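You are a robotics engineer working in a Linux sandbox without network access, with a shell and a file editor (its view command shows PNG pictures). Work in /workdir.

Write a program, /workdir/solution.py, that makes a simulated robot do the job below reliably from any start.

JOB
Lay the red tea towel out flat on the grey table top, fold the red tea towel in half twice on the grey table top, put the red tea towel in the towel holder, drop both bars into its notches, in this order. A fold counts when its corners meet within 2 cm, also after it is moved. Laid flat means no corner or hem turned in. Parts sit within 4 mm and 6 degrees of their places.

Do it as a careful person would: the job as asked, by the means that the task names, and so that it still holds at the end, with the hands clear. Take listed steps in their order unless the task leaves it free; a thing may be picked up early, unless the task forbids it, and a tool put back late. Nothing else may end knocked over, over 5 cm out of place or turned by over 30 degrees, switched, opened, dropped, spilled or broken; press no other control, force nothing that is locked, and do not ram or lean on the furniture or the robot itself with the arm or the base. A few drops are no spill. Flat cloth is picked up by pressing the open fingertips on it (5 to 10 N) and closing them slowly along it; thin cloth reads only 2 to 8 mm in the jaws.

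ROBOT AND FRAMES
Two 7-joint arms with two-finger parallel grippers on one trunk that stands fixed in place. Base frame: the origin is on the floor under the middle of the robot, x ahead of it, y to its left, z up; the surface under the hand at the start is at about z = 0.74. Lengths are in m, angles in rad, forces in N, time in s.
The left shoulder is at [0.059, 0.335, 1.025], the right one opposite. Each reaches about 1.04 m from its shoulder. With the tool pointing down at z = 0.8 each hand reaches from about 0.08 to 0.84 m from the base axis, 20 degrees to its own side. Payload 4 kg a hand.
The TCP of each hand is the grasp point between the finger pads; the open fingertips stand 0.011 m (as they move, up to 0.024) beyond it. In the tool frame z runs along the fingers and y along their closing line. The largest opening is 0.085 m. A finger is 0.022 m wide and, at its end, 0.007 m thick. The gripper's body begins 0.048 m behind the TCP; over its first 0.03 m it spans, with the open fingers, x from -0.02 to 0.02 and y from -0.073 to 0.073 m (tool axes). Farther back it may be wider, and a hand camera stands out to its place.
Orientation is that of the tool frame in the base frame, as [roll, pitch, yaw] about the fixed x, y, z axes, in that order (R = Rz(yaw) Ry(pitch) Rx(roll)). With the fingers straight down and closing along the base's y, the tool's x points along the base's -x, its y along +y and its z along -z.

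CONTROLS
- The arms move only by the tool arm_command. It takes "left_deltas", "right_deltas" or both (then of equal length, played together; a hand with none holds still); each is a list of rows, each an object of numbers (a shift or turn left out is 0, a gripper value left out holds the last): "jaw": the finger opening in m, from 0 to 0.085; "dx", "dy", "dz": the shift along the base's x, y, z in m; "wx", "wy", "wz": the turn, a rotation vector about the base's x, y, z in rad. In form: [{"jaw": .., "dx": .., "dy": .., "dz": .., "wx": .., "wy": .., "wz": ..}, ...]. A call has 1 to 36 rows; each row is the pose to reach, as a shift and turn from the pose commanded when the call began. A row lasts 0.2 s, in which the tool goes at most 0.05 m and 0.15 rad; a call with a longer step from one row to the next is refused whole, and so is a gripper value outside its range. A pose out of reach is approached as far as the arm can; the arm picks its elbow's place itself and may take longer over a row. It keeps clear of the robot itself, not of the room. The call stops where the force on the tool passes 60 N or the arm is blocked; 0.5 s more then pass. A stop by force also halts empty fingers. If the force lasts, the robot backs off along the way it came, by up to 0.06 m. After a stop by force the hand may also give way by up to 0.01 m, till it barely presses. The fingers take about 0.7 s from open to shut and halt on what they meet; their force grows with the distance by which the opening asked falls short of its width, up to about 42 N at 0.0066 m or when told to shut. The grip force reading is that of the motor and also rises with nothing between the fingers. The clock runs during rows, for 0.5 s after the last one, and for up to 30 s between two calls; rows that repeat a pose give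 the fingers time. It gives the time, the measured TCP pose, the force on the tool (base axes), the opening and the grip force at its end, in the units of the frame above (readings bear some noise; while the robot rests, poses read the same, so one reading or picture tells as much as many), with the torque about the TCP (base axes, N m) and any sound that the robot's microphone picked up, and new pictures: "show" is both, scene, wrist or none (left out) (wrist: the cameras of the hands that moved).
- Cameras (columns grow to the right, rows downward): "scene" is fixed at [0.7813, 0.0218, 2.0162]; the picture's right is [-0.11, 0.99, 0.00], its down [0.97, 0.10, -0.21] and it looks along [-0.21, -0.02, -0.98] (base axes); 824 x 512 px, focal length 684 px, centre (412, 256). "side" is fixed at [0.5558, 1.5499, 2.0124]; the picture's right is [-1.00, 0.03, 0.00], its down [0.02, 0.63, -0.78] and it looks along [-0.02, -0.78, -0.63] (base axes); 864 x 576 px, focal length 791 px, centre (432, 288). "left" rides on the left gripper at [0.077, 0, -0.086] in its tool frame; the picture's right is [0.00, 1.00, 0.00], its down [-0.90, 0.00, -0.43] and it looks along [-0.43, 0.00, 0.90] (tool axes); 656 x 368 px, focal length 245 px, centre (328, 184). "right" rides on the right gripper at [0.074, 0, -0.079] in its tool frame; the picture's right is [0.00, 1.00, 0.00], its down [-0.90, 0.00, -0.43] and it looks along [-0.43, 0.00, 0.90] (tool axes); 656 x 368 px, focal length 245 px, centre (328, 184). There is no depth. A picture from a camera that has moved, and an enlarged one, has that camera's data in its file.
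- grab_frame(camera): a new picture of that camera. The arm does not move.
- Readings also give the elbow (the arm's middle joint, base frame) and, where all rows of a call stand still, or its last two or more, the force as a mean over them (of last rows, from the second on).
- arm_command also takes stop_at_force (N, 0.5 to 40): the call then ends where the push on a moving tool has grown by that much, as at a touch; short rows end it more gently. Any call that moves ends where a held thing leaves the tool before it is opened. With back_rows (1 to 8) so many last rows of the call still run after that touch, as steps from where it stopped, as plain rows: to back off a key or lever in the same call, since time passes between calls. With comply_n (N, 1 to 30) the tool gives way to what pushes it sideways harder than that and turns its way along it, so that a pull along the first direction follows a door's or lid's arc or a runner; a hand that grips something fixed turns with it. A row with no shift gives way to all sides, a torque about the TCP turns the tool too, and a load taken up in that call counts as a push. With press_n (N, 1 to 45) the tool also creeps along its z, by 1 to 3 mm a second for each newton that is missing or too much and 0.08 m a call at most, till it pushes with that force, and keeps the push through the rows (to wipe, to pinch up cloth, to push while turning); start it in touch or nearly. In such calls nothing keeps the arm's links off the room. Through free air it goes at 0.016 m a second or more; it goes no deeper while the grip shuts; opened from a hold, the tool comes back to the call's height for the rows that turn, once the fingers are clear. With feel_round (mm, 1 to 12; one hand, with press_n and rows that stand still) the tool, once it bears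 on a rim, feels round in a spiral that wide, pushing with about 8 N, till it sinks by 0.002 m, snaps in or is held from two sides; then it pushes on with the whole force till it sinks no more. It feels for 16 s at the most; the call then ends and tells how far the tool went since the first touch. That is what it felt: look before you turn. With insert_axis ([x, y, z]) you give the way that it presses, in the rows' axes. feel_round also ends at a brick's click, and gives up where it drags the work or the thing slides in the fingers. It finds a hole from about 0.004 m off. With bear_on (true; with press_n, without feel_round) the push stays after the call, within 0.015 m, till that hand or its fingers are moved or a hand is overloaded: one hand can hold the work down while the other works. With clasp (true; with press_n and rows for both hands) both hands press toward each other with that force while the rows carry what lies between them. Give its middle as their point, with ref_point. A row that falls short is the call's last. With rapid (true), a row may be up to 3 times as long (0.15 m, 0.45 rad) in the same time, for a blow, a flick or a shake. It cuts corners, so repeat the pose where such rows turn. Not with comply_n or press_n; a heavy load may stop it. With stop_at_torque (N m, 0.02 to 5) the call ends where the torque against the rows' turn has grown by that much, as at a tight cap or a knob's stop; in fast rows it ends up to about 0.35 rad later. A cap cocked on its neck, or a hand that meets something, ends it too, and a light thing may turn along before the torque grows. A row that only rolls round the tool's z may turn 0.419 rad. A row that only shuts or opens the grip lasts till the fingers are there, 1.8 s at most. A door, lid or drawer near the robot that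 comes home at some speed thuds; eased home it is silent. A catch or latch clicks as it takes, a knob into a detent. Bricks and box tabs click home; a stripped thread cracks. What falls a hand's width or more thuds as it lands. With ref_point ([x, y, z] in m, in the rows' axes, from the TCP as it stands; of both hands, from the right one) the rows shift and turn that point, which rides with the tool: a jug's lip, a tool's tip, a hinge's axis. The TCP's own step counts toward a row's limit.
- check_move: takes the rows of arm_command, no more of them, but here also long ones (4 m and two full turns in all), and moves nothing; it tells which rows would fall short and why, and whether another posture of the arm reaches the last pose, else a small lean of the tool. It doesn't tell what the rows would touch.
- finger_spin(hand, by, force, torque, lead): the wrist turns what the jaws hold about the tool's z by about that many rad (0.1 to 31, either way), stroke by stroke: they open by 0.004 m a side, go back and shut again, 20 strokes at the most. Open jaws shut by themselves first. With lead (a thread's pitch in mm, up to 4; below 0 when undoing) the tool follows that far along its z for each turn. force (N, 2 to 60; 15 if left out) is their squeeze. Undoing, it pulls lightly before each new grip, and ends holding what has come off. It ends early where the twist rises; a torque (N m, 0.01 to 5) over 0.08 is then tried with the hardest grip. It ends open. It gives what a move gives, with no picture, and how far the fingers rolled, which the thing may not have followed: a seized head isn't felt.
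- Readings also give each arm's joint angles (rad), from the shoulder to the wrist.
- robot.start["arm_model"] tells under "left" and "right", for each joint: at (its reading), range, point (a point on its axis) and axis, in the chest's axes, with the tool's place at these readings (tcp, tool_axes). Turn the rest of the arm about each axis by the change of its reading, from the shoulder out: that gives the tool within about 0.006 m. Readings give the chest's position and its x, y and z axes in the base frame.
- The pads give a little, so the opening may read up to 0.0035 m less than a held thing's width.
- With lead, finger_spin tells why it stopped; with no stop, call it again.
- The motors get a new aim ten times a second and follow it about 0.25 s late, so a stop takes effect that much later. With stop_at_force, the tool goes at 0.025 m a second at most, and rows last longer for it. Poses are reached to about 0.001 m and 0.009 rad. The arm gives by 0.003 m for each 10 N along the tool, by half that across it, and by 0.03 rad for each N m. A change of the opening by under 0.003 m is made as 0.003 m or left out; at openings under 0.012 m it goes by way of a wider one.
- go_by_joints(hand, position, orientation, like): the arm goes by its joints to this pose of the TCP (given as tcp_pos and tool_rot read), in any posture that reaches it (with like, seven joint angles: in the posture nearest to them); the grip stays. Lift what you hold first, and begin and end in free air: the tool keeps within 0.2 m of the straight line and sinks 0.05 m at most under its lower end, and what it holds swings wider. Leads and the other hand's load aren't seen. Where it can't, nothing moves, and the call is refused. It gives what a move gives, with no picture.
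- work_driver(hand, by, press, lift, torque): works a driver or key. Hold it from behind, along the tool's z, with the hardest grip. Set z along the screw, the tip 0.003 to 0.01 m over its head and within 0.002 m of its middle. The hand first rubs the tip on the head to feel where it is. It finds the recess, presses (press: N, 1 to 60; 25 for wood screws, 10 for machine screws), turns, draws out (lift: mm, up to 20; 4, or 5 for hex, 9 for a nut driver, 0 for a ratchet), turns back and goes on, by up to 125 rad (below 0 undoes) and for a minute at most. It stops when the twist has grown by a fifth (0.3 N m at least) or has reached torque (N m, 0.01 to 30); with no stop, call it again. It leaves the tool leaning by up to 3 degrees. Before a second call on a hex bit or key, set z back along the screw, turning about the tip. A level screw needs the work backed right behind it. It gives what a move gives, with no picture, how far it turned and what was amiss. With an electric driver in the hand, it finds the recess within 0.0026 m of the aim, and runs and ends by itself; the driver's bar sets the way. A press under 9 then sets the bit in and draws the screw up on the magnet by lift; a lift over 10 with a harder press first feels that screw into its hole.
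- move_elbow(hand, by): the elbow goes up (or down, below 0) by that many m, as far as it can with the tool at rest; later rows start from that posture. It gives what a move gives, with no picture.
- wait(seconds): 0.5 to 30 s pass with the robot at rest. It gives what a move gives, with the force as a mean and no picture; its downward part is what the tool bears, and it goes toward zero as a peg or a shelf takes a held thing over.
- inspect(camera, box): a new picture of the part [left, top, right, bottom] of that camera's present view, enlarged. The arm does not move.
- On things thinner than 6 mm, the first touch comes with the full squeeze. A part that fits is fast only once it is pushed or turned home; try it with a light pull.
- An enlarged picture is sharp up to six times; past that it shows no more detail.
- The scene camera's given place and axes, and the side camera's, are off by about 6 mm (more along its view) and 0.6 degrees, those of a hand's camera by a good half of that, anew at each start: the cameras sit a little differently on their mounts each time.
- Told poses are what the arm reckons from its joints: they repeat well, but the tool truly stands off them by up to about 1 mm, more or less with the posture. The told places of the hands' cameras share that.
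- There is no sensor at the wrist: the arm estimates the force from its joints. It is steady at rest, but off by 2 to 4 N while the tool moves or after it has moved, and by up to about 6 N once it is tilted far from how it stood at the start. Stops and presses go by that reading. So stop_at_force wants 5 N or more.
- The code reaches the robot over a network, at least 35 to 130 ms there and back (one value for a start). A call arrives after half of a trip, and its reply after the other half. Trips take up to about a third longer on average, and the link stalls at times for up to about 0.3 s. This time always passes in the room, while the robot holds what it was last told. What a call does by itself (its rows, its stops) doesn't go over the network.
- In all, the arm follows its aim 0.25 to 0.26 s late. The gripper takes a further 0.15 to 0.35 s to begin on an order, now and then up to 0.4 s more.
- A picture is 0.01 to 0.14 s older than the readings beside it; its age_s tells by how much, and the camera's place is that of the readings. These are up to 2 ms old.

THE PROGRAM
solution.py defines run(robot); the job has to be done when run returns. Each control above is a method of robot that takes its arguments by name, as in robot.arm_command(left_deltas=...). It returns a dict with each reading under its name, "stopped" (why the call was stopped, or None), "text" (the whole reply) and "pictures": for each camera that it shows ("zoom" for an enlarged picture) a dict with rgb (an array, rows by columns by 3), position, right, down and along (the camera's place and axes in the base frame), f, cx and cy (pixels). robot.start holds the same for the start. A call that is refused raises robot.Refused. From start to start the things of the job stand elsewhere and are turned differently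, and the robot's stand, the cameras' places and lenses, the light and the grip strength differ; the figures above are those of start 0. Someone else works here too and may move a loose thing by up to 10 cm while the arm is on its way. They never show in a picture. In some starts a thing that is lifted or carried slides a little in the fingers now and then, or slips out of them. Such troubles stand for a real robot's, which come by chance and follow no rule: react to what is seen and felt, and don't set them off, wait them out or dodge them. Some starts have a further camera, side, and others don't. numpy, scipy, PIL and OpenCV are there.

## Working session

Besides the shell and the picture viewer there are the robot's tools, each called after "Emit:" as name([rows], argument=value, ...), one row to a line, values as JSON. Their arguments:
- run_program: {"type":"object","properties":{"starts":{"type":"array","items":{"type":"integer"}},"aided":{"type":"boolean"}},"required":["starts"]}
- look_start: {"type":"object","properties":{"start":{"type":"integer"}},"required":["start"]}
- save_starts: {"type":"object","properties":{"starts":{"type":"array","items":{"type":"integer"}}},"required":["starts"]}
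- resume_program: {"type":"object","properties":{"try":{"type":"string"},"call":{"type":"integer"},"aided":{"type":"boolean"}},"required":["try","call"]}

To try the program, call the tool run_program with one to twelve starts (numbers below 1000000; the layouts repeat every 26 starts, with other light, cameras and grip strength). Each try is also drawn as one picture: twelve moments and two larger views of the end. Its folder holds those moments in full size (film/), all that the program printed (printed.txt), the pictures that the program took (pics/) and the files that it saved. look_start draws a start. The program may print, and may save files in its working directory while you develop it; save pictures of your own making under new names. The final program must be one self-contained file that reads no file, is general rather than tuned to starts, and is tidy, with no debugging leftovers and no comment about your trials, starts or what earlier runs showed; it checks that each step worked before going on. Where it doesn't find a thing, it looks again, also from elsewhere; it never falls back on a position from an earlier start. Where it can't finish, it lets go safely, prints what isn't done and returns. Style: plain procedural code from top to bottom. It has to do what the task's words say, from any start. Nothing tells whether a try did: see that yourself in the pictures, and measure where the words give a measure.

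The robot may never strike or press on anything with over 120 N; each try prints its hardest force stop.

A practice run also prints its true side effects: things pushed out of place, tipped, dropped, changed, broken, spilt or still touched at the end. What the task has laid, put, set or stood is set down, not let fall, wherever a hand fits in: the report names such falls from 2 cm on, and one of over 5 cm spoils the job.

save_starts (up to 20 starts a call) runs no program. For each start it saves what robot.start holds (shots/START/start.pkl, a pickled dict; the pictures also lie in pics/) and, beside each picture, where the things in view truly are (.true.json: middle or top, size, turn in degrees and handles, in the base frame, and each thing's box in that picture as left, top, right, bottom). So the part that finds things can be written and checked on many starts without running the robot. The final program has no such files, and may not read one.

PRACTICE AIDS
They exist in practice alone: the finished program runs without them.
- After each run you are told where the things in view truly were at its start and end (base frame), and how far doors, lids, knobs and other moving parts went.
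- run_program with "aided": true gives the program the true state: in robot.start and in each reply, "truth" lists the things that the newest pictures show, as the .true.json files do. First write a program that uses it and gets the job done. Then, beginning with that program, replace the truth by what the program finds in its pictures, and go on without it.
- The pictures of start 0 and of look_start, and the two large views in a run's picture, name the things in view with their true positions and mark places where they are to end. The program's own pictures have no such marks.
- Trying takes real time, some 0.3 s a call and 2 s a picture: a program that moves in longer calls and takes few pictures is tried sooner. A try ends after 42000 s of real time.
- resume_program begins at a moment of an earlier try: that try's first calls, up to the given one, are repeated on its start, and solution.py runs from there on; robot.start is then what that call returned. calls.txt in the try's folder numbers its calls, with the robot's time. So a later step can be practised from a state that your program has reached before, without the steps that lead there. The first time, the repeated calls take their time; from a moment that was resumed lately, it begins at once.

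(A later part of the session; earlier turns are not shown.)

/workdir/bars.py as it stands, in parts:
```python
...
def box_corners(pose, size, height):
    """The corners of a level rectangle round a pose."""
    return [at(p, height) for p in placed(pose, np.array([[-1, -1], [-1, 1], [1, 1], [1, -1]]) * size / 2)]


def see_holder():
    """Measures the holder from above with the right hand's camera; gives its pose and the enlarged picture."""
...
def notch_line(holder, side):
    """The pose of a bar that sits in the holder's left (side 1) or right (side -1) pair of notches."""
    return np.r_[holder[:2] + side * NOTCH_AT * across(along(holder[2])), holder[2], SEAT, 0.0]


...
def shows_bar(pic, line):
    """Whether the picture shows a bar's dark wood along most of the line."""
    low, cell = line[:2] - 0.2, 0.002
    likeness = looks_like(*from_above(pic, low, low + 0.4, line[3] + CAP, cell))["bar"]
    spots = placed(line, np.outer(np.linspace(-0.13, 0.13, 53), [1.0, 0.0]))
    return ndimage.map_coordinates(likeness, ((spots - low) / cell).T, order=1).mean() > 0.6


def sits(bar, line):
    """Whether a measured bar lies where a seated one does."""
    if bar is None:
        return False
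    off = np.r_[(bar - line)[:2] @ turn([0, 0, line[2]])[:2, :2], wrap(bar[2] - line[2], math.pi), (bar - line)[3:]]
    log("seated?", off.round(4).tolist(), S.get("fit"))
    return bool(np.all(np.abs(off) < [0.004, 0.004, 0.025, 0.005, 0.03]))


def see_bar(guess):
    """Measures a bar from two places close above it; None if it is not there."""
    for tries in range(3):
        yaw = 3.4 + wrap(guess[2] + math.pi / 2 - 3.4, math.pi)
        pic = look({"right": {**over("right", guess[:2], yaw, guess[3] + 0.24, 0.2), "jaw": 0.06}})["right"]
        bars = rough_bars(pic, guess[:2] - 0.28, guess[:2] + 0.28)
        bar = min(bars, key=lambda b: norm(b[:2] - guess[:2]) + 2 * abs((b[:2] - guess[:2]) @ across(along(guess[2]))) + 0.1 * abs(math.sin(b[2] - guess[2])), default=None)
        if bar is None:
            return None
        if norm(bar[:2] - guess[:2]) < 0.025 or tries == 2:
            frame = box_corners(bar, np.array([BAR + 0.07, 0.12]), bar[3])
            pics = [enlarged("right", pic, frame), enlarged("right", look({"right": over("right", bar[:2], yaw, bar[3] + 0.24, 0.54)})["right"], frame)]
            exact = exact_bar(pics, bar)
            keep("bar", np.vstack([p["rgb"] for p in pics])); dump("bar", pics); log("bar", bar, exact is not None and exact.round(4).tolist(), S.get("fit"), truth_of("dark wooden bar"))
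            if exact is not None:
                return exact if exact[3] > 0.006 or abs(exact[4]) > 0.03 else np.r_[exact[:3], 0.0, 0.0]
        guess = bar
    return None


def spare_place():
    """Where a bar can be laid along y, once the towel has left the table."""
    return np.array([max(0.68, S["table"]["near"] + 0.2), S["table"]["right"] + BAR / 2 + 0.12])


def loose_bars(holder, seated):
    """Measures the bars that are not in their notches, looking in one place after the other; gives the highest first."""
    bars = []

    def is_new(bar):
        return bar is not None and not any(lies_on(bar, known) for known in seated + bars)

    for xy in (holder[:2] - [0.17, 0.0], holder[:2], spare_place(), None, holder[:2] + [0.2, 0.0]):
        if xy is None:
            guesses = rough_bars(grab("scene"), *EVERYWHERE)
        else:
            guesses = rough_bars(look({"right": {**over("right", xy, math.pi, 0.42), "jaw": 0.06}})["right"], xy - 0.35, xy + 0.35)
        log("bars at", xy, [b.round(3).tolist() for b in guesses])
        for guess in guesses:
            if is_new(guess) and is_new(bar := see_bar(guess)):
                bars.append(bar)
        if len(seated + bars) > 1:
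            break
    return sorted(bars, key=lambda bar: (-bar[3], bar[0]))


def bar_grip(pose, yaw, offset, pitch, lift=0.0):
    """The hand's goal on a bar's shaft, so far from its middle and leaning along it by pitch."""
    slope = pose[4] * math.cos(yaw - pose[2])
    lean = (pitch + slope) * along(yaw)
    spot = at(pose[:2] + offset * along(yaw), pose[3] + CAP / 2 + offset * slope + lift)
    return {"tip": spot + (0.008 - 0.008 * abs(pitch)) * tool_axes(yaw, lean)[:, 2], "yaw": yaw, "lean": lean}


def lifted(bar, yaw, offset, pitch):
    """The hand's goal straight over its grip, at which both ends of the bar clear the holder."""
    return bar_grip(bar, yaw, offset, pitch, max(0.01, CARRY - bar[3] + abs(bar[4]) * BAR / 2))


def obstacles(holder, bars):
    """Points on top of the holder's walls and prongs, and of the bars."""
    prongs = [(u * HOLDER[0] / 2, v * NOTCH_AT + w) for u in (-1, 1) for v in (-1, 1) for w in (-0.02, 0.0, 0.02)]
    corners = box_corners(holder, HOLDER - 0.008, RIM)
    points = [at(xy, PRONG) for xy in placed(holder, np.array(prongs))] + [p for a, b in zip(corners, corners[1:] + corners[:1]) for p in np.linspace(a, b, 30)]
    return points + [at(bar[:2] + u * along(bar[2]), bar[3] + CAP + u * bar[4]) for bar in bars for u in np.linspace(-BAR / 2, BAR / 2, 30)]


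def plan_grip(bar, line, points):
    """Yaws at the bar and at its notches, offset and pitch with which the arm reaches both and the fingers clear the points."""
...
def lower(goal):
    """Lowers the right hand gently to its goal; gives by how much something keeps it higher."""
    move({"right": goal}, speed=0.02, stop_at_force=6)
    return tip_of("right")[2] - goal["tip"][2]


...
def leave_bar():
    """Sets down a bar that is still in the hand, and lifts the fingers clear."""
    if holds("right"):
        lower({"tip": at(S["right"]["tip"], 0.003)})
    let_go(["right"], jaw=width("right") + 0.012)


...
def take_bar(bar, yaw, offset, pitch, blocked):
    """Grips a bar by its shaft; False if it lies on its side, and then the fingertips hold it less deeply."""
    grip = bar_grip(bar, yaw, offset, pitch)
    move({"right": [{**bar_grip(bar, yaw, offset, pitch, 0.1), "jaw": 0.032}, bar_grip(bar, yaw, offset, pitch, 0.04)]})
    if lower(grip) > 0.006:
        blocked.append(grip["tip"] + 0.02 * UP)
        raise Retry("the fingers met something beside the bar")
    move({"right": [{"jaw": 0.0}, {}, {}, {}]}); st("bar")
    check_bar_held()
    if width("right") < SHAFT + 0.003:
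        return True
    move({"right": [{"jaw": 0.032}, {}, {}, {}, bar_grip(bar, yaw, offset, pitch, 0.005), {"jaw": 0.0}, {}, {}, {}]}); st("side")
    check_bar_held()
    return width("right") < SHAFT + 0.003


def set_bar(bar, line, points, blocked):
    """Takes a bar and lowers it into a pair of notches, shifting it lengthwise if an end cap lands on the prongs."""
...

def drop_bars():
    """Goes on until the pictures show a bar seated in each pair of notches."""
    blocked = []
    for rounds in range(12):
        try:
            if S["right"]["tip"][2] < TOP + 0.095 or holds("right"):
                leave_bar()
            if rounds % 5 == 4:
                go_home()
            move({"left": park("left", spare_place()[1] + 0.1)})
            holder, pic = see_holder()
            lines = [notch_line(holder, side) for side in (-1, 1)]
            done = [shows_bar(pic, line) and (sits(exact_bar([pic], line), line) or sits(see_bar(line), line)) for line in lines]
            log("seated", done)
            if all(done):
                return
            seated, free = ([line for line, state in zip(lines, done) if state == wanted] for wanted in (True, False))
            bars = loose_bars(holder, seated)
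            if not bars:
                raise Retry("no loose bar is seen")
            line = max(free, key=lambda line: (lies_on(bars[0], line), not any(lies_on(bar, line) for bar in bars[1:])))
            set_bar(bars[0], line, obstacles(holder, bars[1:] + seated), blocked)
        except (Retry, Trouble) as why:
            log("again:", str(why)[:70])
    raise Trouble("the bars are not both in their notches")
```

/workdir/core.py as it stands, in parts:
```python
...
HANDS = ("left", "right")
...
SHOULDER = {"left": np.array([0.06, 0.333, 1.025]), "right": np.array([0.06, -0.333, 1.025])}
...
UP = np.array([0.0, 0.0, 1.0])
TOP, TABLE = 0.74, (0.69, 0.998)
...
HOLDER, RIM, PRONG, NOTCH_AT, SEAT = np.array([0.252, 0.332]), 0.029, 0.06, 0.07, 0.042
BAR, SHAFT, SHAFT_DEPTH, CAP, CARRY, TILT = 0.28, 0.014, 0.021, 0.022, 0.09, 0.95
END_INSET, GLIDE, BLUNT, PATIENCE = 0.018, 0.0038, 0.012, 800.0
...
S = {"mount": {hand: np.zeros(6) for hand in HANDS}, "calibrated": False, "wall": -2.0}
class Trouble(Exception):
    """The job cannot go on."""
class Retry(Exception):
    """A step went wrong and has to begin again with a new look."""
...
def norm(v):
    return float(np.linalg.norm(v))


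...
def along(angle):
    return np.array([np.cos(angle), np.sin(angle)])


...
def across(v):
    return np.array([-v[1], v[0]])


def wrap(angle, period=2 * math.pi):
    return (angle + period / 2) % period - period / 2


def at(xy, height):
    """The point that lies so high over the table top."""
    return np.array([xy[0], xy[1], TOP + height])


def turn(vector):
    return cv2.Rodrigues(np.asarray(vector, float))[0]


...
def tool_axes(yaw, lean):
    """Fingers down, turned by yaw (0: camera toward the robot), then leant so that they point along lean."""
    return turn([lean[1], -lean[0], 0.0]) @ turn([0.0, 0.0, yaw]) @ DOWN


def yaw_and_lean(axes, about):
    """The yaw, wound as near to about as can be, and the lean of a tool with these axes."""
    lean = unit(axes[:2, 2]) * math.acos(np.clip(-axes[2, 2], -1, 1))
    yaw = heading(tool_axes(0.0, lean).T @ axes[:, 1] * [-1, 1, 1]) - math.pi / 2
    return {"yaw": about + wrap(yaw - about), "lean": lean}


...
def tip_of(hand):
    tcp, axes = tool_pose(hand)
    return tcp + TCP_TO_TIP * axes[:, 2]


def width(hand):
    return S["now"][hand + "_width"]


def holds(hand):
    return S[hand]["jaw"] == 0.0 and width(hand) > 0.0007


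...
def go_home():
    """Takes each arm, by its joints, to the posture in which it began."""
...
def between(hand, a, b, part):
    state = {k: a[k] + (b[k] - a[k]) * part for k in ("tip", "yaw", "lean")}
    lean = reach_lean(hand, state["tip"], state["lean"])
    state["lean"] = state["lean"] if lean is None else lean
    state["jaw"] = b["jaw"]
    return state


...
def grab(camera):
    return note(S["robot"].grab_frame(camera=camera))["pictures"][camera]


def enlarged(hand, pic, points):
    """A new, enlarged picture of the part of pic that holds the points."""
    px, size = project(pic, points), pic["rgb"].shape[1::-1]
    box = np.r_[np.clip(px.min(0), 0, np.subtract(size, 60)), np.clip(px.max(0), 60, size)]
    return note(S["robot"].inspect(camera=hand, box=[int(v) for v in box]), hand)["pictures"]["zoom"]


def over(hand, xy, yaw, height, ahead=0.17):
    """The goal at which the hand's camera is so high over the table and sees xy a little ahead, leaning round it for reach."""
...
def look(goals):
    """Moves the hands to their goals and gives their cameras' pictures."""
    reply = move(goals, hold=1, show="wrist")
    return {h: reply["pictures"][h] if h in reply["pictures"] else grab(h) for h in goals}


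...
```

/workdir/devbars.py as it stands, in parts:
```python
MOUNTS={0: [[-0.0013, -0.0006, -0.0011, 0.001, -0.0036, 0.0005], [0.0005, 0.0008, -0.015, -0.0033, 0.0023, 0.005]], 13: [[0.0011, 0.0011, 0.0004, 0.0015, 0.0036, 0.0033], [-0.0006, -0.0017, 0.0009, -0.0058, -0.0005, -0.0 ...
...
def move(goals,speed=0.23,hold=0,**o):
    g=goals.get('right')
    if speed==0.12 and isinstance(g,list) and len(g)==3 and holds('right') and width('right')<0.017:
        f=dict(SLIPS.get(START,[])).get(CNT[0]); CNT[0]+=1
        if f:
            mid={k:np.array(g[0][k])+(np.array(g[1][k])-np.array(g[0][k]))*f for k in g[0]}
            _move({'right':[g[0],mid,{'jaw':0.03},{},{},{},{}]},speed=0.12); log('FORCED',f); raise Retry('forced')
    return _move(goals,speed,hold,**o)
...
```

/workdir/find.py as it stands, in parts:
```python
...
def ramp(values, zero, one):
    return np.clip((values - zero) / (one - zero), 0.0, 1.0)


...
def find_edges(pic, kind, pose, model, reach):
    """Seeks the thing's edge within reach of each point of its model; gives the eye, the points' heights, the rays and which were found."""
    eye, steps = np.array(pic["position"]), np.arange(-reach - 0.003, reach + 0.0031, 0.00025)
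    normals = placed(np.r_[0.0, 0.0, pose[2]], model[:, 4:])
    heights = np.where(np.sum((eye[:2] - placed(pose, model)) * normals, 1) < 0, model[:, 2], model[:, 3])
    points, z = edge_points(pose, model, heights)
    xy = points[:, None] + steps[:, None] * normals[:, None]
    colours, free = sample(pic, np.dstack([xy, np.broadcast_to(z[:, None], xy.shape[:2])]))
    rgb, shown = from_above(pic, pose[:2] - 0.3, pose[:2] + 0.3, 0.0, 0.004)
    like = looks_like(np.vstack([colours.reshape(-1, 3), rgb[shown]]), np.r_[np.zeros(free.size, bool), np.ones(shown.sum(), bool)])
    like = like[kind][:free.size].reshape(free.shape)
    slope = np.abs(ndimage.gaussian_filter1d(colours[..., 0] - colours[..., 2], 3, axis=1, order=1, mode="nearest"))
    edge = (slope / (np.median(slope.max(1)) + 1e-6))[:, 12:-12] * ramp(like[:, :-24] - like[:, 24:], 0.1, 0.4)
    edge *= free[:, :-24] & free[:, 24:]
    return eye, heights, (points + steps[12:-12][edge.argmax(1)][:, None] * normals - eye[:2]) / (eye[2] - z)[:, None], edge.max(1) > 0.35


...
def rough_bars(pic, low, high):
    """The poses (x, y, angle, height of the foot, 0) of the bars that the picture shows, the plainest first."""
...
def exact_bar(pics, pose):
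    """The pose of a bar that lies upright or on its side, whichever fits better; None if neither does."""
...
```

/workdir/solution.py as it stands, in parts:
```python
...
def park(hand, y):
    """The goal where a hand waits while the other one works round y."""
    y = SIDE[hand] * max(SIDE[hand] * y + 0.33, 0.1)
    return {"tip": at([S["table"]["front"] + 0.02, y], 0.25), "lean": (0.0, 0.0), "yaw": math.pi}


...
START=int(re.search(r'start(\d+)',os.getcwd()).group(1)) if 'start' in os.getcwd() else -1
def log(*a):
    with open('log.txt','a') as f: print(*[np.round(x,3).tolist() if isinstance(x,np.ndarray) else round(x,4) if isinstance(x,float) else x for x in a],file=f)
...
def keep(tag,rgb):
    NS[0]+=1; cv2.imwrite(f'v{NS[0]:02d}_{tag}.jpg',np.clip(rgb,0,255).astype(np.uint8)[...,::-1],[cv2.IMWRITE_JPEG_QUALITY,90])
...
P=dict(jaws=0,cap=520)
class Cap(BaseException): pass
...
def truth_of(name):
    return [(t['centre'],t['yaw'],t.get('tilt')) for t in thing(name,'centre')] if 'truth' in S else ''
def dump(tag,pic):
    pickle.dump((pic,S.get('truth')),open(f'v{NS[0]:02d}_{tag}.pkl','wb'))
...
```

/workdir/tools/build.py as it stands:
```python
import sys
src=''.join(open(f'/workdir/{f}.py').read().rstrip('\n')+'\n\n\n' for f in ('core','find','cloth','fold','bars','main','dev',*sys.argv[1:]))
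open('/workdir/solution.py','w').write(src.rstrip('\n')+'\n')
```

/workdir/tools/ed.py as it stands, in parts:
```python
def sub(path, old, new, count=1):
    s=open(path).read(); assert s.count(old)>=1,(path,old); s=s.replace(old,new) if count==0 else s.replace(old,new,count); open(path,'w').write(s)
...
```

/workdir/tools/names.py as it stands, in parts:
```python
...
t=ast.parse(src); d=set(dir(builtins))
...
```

```bash
cd /workdir; cat > /tmp/e5.py <<'E'
exec(open('/workdir/tools/ed.py').read())
between('find.py','    slope = np.abs(ndimage.gaussian_filter1d(colours','    edge *= free','''    slope = np.linalg.norm(ndimage.gaussian_filter1d(colours, 3, axis=1, order=1, mode="nearest"), axis=2)
    edge = slope[:, 12:-12] * ramp(like[:, 6:-18] - like[:, 18:-6], 0.1, 0.7)
''')
sub('find.py','edge.max(1) > 0.35','edge.max(1) > 1.0')
between('bars.py','def see_bar','def spare_place','''def see_bar(guess):
    """Measures a bar from close above, and from a second place unless it lies on the table or is seated; None if it is not there."""
    for tries in range(3):
        yaw = 3.4 + wrap(guess[2] + math.pi / 2 - 3.4, math.pi)
        ahead = 0.2 if guess[1] < S["wall"] + 0.16 and yaw > 4.0 else 0.08
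        pic = look({"right": {**over("right", guess[:2], yaw, guess[3] + 0.24, ahead), "jaw": 0.06}})["right"]
        bars = rough_bars(pic, guess[:2] - 0.28, guess[:2] + 0.28)
        bar = min(bars, key=lambda b: norm(b[:2] - guess[:2]) + 2 * abs((b[:2] - guess[:2]) @ across(along(guess[2]))) + 0.1 * abs(math.sin(b[2] - guess[2])), default=None)
        if bar is None:
            return None
        if norm(bar[:2] - guess[:2]) < 0.025 or tries == 2:
            frame = box_corners(bar, np.array([BAR + 0.07, 0.12]), bar[3])
            pics = [enlarged("right", pic, frame)]
            exact = exact_bar(pics, bar)
            if exact is None or exact[3] > 0.005 and not any(sits(exact, notch_line(S["holder"], side)) for side in (-1, 1)):
                pics.append(enlarged("right", look({"right": over("right", bar[:2], yaw, bar[3] + 0.24, 0.5)})["right"], frame))
                exact = exact_bar(pics, bar)
            keep("bar", np.vstack([p["rgb"] for p in pics])); dump("bar", pics); log("bar", bar, len(pics), exact is not None and exact.round(4).tolist(), S.get("fit"), truth_of("dark wooden bar"))
            if exact is not None:
                return exact if exact[3] > 0.005 else np.r_[exact[:3], 0.0, 0.0]
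        guess = bar
    return None


''')
sub('bars.py','return np.array([max(0.68, S["table"]["near"] + 0.2), S["table"]["right"] + BAR / 2 + 0.12])','''y = S["table"]["right"] + BAR / 2 + 0.04
    return np.array([max(S["table"]["near"] + 0.1, 0.68 - 0.9 * (y - SHOULDER["right"][1]) ** 2), y])''')
s=open('bars.py').read(); i=s.index('def drop_bars')
open('bars.py','w').write(s[:i]+'''def drop_bars():
    """Puts a bar into each pair of notches, and goes on until the pictures show both of them seated."""
    blocked = []
    for rounds in range(14):
        try:
            if S["right"]["tip"][2] < TOP + 0.095 or holds("right"):
                leave_bar()
            if rounds % 5 == 4:
                go_home()
            move({"left": park("left", spare_place()[1] + 0.15)})
            holder, pic = see_holder()
            lines = [notch_line(holder, side) for side in (-1, 1)]
            filled = [line for line in lines if shows_bar(pic, line)]
            log("filled", len(filled))
            if len(filled) == 2:
                doubtful = [(see_bar(line), line) for line in lines if not sits(exact_bar([pic], line), line)]
                jobs = [(bar, line) for bar, line in doubtful if not sits(bar, line)]
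                if not jobs:
                    return
                (bar, line), others = jobs[0], []
            else:
                bar, *others = loose_bars(holder, filled) or [None]
                line = next(line for line in lines if not shows_bar(pic, line))
            if bar is None:
                raise Retry("a bar is not seen")
            set_bar(bar, line, obstacles(holder, others + [other for other in filled if other is not line]), blocked)
        except (Retry, Trouble) as why:
            log("again:", str(why)[:70])
    raise Trouble("the bars are not both in their notches")
''')
sub('bars.py','def loose_bars(holder, seated)','def loose_bars(holder, filled)')
sub('bars.py','known in seated + bars','known in filled + bars'); sub('bars.py','len(seated + bars)','len(filled + bars)')
sub('bars.py','[0.004, 0.004, 0.025, 0.005, 0.03]','[0.004, 0.004, 0.025, 0.006, 0.045]')
sub('bars.py','''    log("seated?", off.round(4).tolist(), S.get("fit"))''','''    if abs(off[1]) < 0.05: log("seated?", off.round(4).tolist(), S.get("fit"))''')
sub('bars.py','pitch, 0.005), {"jaw": 0.0}','pitch, 0.009), {"jaw": 0.0}')
sub('core.py','0.014, 0.021, 0.022','0.014, 0.0215, 0.022')
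E
python3 /tmp/e5.py; python3 tools/barfit.py; python3 /tmp/t8.py 2>&1 | grep -v "^keep\|0:0... 0:0...$" | awk '{$1=$1};1' | cut -c1-120 | head -75
cat > devroll.py <<'E'
exec(open('/workdir/devbars.py').read().split('\n')[0])
P['cap']=215
VAR=[(t,l,o) for o in (0,1) for l in (0.008,0.010) for t in (0.85,0.95,1.05)]
def tb(tag):
    grab('scene'); log(tag,[(t[0],t[2]) for t in truth_of('dark wooden bar') if t[0][0]>0.55])
def spare_place(): return np.array([0.68,S['table']['right']+BAR/2+0.04])
def roll(bar,tilt,lift,style):
    line=notch_line(S['holder'],1)
    yaw,_,offset,pitch=plan_grip(bar,line,np.array(obstacles(S['holder'],[])))
    g=bar_grip(bar,yaw,offset,pitch,lift)
    move({"right": [{**bar_grip(bar, yaw, offset, pitch, 0.1), "jaw": 0.032}, bar_grip(bar, yaw, offset, pitch, 0.03),g,{'jaw':0.0},{},{},{}]},speed=0.15)
    w=width('right')
    if w<0.017: tilt,style=1.2,0
    spot, outward = np.r_[spare_place(), math.pi / 2, 0.0, 0.0], np.array([1.0, 0.0, 0.0])
    level = bar_grip(spot, 1.5 * math.pi, offset, pitch, 0.04)
    tilted = yaw_and_lean(turn([0.0, -tilt, 0.0]) @ tool_axes(level["yaw"], level["lean"]), level["yaw"])
    move({"right": ([lifted(bar, yaw, offset, pitch), {**level,'tip':level['tip']+0.05*UP}] if bar[0]<0.5 else [level])+[{**tilted, "tip": at(level["tip"], 0.034)}]}, speed=0.15)
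    lower({"tip": at(level["tip"], 0.01)}); log('ROLL w',w,(tilt,lift,style),'pitch',pitch,'z',tip_of('right')[2]-TOP,S['now']['right_contact_force'])
    if w>0.017: tb('  down')
    tip=S['right']['tip']
    if style==0: move({'right':[{'jaw':w+0.008,'tip':tip+0.002*UP},{},{},{}]})
    else: move({'right':[{'jaw':w+0.004},{},{},{}]})
    if w>0.017: tb('  open')
    move({"right": [{"tip": tip - 0.012 * outward+0.006*UP,'jaw':w+0.014},{"tip": tip - 0.04 * outward+0.02*UP}, {"tip": at(tip - 0.06 * outward, 0.12)}]}, speed=0.06)
    tb('  end')
    return spot
def stow_towel():
    S['mount']=dict(zip(HANDS,map(np.array,MOUNTS[START%26]))); move({'left':park('left',S['table']['middle']+0.1)})
    holder,_=see_holder(); bar=loose_bars(holder,[])[-1]; k=(START//26)*3+[4,7,17].index(START%26)
    for n in range(20):
        try:
            spot=roll(bar,*VAR[(k+5*(n//2))%12])
        except Retry as why: log('again',why); leave_bar()
        bar=see_bar(np.r_[spare_place(), math.pi / 2, 0.0, 0.0])
        if bar is None: raise Cap()
E
python3 tools/build.py devroll; python3 tools/names.py solution.py
```

```text
88 none 4 mean [-0.2  0.5  0.1 -2.6] sd [ 1.2  1.1  2.2 12.3] max [ 3.8  4.9  9.2 51.4]
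v27_bar [-1.3 0.6 -4.1 -1.7 0. ]
v29_holder 1:1.00 [-3.4 7.7 -0.6 19.8 -0. ] 0:0.08
v30_bar [-0.6 0.7 4.7 -1.6 0. ]
v31_holder 1:1.00 None 0:0.09
v32_holder 1:1.00 [-1.6 4.3 1.6 -1.5 -0. ] 1:0.93 None
v28_bar [-2.2 -5. 10.9 -7.7 -0. ]
v30_holder 1:1.00 [-2.9 6.9 -3.1 9.7 -0. ] 0:0.15
v31_holder 1:1.00 [-3. 6.7 -3.1 9.9 -0. ] 0:0.15
v32_holder 1:1.00 [-2.8 7. 0. 10. -0. ] 0:0.16
v33_holder 1:1.00 [-3. 6.9 -1.2 9.9 -0. ] 0:0.17
v34_holder 1:1.00 [-2.9 6.8 -1.3 9.8 -0. ] 0:0.17
v35_holder 1:1.00 [-2.9 5.4 2.6 9.9 -0. ] 0:0.17
v27_bar [ 0. 0.9 -1. -0.7 0. ]
v29_holder 1:1.00 [ 1. 2.2 0.2 8.7 -0. ] 0:0.18
v30_bar [ 0.1 0.6 11.6 -0.9 0. ]
v31_holder 1:1.00 None 0:0.13
v32_holder 1:1.00 [ 0.6 4.5 -1.1 -0.2 -0. ] 1:0.95 [-1.9 3.9 -2.3 0.4 -0. ]
v30_bar [-1.1 -1.1 -6.9 -1.1 -0. ]
v31_bar [-1.7 -3.9 -8.1 -8.4 -0. ]
v32_bar [-1.8 -4.4 -8.2 -8.6 -0. ]
v33_bar [-0.8 -0.7 -4.1 -0.9 0. ]
v35_holder 1:1.00 [-1.1 -0.5 -5. -0.4 0. ] 0:0.13
v36_bar [-0. 0.1 -4.4 -0.7 -0. ]
v38_holder 0:0.13 1:0.94 [ 0.4 -0.9 -1.3 -0.3 -0. ]
v39_bar [-0.6 -0.2 0.4 -0.8 -0. ]
v41_holder 1:1.00 [ 0.4 -0.5 -4.5 -0.5 0. ] 0:0.11
v42_bar [-0.9 -0.6 -2.1 -0.8 0. ]
v43_holder 1:1.00 None 0:0.13
v39_bar [-0.6 -0.2 4.5 -0.7 0. ]
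v41_holder 1:1.00 [-1.5 4.5 -3. 26.7 -0. ] 0:0.11
v42_bar [-1.2 -1. 4. -0.5 0. ]
v43_holder 1:1.00 [ 0.5 3. -4.7 -2.9 -0. ] 0:0.12
v44_holder 1:1.00 [ 0.4 3.5 -4.7 0.1 -0. ] 1:1.00 [-0.8 2.5 -3.4 -0.2 -0. ]
v27_bar [-1. -4.4 10.7 -7.5 -0. ]
v29_holder 1:1.00 [-5.6 6.7 3.3 17.7 -0. ] 0:0.12
v30_bar [ 0.3 -0.1 14. 0.1 0. ]
v31_holder 1:1.00 None 0:0.12
v32_holder 1:1.00 [-1.4 4. 4.4 0.9 0. ] 1:1.00 [-2.4 3.7 4.8 1.3 0. ]
v27_bar [ 0.5 0. 3.7 -1.3 0. ]
v29_holder 1:1.00 [ 0.6 3.5 3.4 -1. -0. ] 0:0.10
v30_holder 1:1.00 [ 0.3 3.4 4.1 -0.7 -0. ] 0:0.08
v31_holder 1:0.99 [ 0.5 3.1 2.8 -0.8 -0. ] 0:0.12
v32_holder 1:1.00 [ 0.4 3.5 7.7 -0.7 -0. ] 0:0.10
v33_holder 1:1.00 [ 0.7 3.7 3.9 -0.7 -0. ] 0:0.11
v34_holder 1:0.99 [ 0.7 3.5 3.2 -0.3 -0. ] 0:0.12
v34_bar [-1.5 0.4 -1.9 -0.6 -0. ]
v36_holder 1:1.00 [-1.2 3.2 1.8 -0. -0. ] 0:0.14
v37_bar [-1.2 -0.2 3.9 -0.8 0. ]
v38_holder 1:1.00 None 0:0.16
v39_holder 1:1.00 [-1.2 3.3 -1.1 0.1 -0. ] 1:0.92 [-1. 2.4 -4.4 -0.1 -0. ]
v28_bar [-3.2 0.4 9.1 0.5 0. ]
v30_bar [-2.8 -0.5 2.1 0.5 0. ]
v32_bar [-2.5 -0.4 1.9 0.1 0. ]
v34_bar [-2.9 -0.3 5.7 0.3 0. ]
v36_bar [-2.8 -0.4 8.7 0.7 0. ]
v38_bar [-2.7 -0.2 8.5 0.2 0. ]
v40_bar [-3. 0. 10.3 0.4 0. ]
v42_bar [-2.4 -0.1 -2.2 0.5 0. ]
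undefined MOUNTS in stow_towel
unused: ['V', 'jaws', 'on_plane', 'restore', 'saved_view', 'set_table', 'sidelook', 'zoom']
```

```bash
cd /workdir; ls; wc -l *.py tools/*.py | tail -60
```

```text
bars.py
cloth.py
core.py
dev.py
devbars.py
devroll.py
exp.py
find.py
fold.py
keep077
keep078
keep079
keep080
main.py
mounts.txt
pics
queue.txt
runs
shots
solution.py
start0
tools
    38 tools/exp009.py
   120 tools/exp_049.py
    52 tools/exp_051.py
   105 tools/exp_062.py
    97 tools/exp_064.py
    73 tools/exp_066.py
    18 tools/f1.py
    25 tools/f1scan.py
    23 tools/f2scan.py
   129 tools/fake.py
    15 tools/fake2.py
    16 tools/fake3.py
   120 tools/find_078.py
   137 tools/find_079.py
    13 tools/flatfit.py
   108 tools/fold_021.py
   123 tools/fold_024.py
   124 tools/fold_028.py
   135 tools/fold_030.py
   121 tools/fold_042.py
   120 tools/fold_043.py
   123 tools/fold_045.py
   123 tools/fold_052.py
   186 tools/fold_053.py
   203 tools/fold_056.py
   236 tools/fold_060.py
   236 tools/fold_066.py
   217 tools/fold_068.py
   218 tools/fold_075.py
   222 tools/fold_077.py
   222 tools/fold_077b.py
   262 tools/fold_078.py
   262 tools/fold_079.py
    30 tools/guard.py
    27 tools/ik.py
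    19 tools/ikfit.py
    48 tools/main_052.py
    77 tools/main_053.py
    75 tools/main_060.py
    75 tools/main_066.py
    75 tools/main_075.py
   117 tools/main_077.py
   119 tools/main_078.py
   118 tools/main_079.py
    13 tools/mont.py
    24 tools/names.py
    13 tools/short.py
    17 tools/solution_045.py
     7 tools/solution_051.py
     9 tools/solution_full.py
    14 tools/states.py
    11 tools/story.py
    10 tools/tbars.py
     7 tools/tbars2.py
    15 tools/tedge.py
    20 tools/tfind.py
    19 tools/tfind2.py
     5 tools/twist.py
    14 tools/viewpkl.py
 17772 total
```

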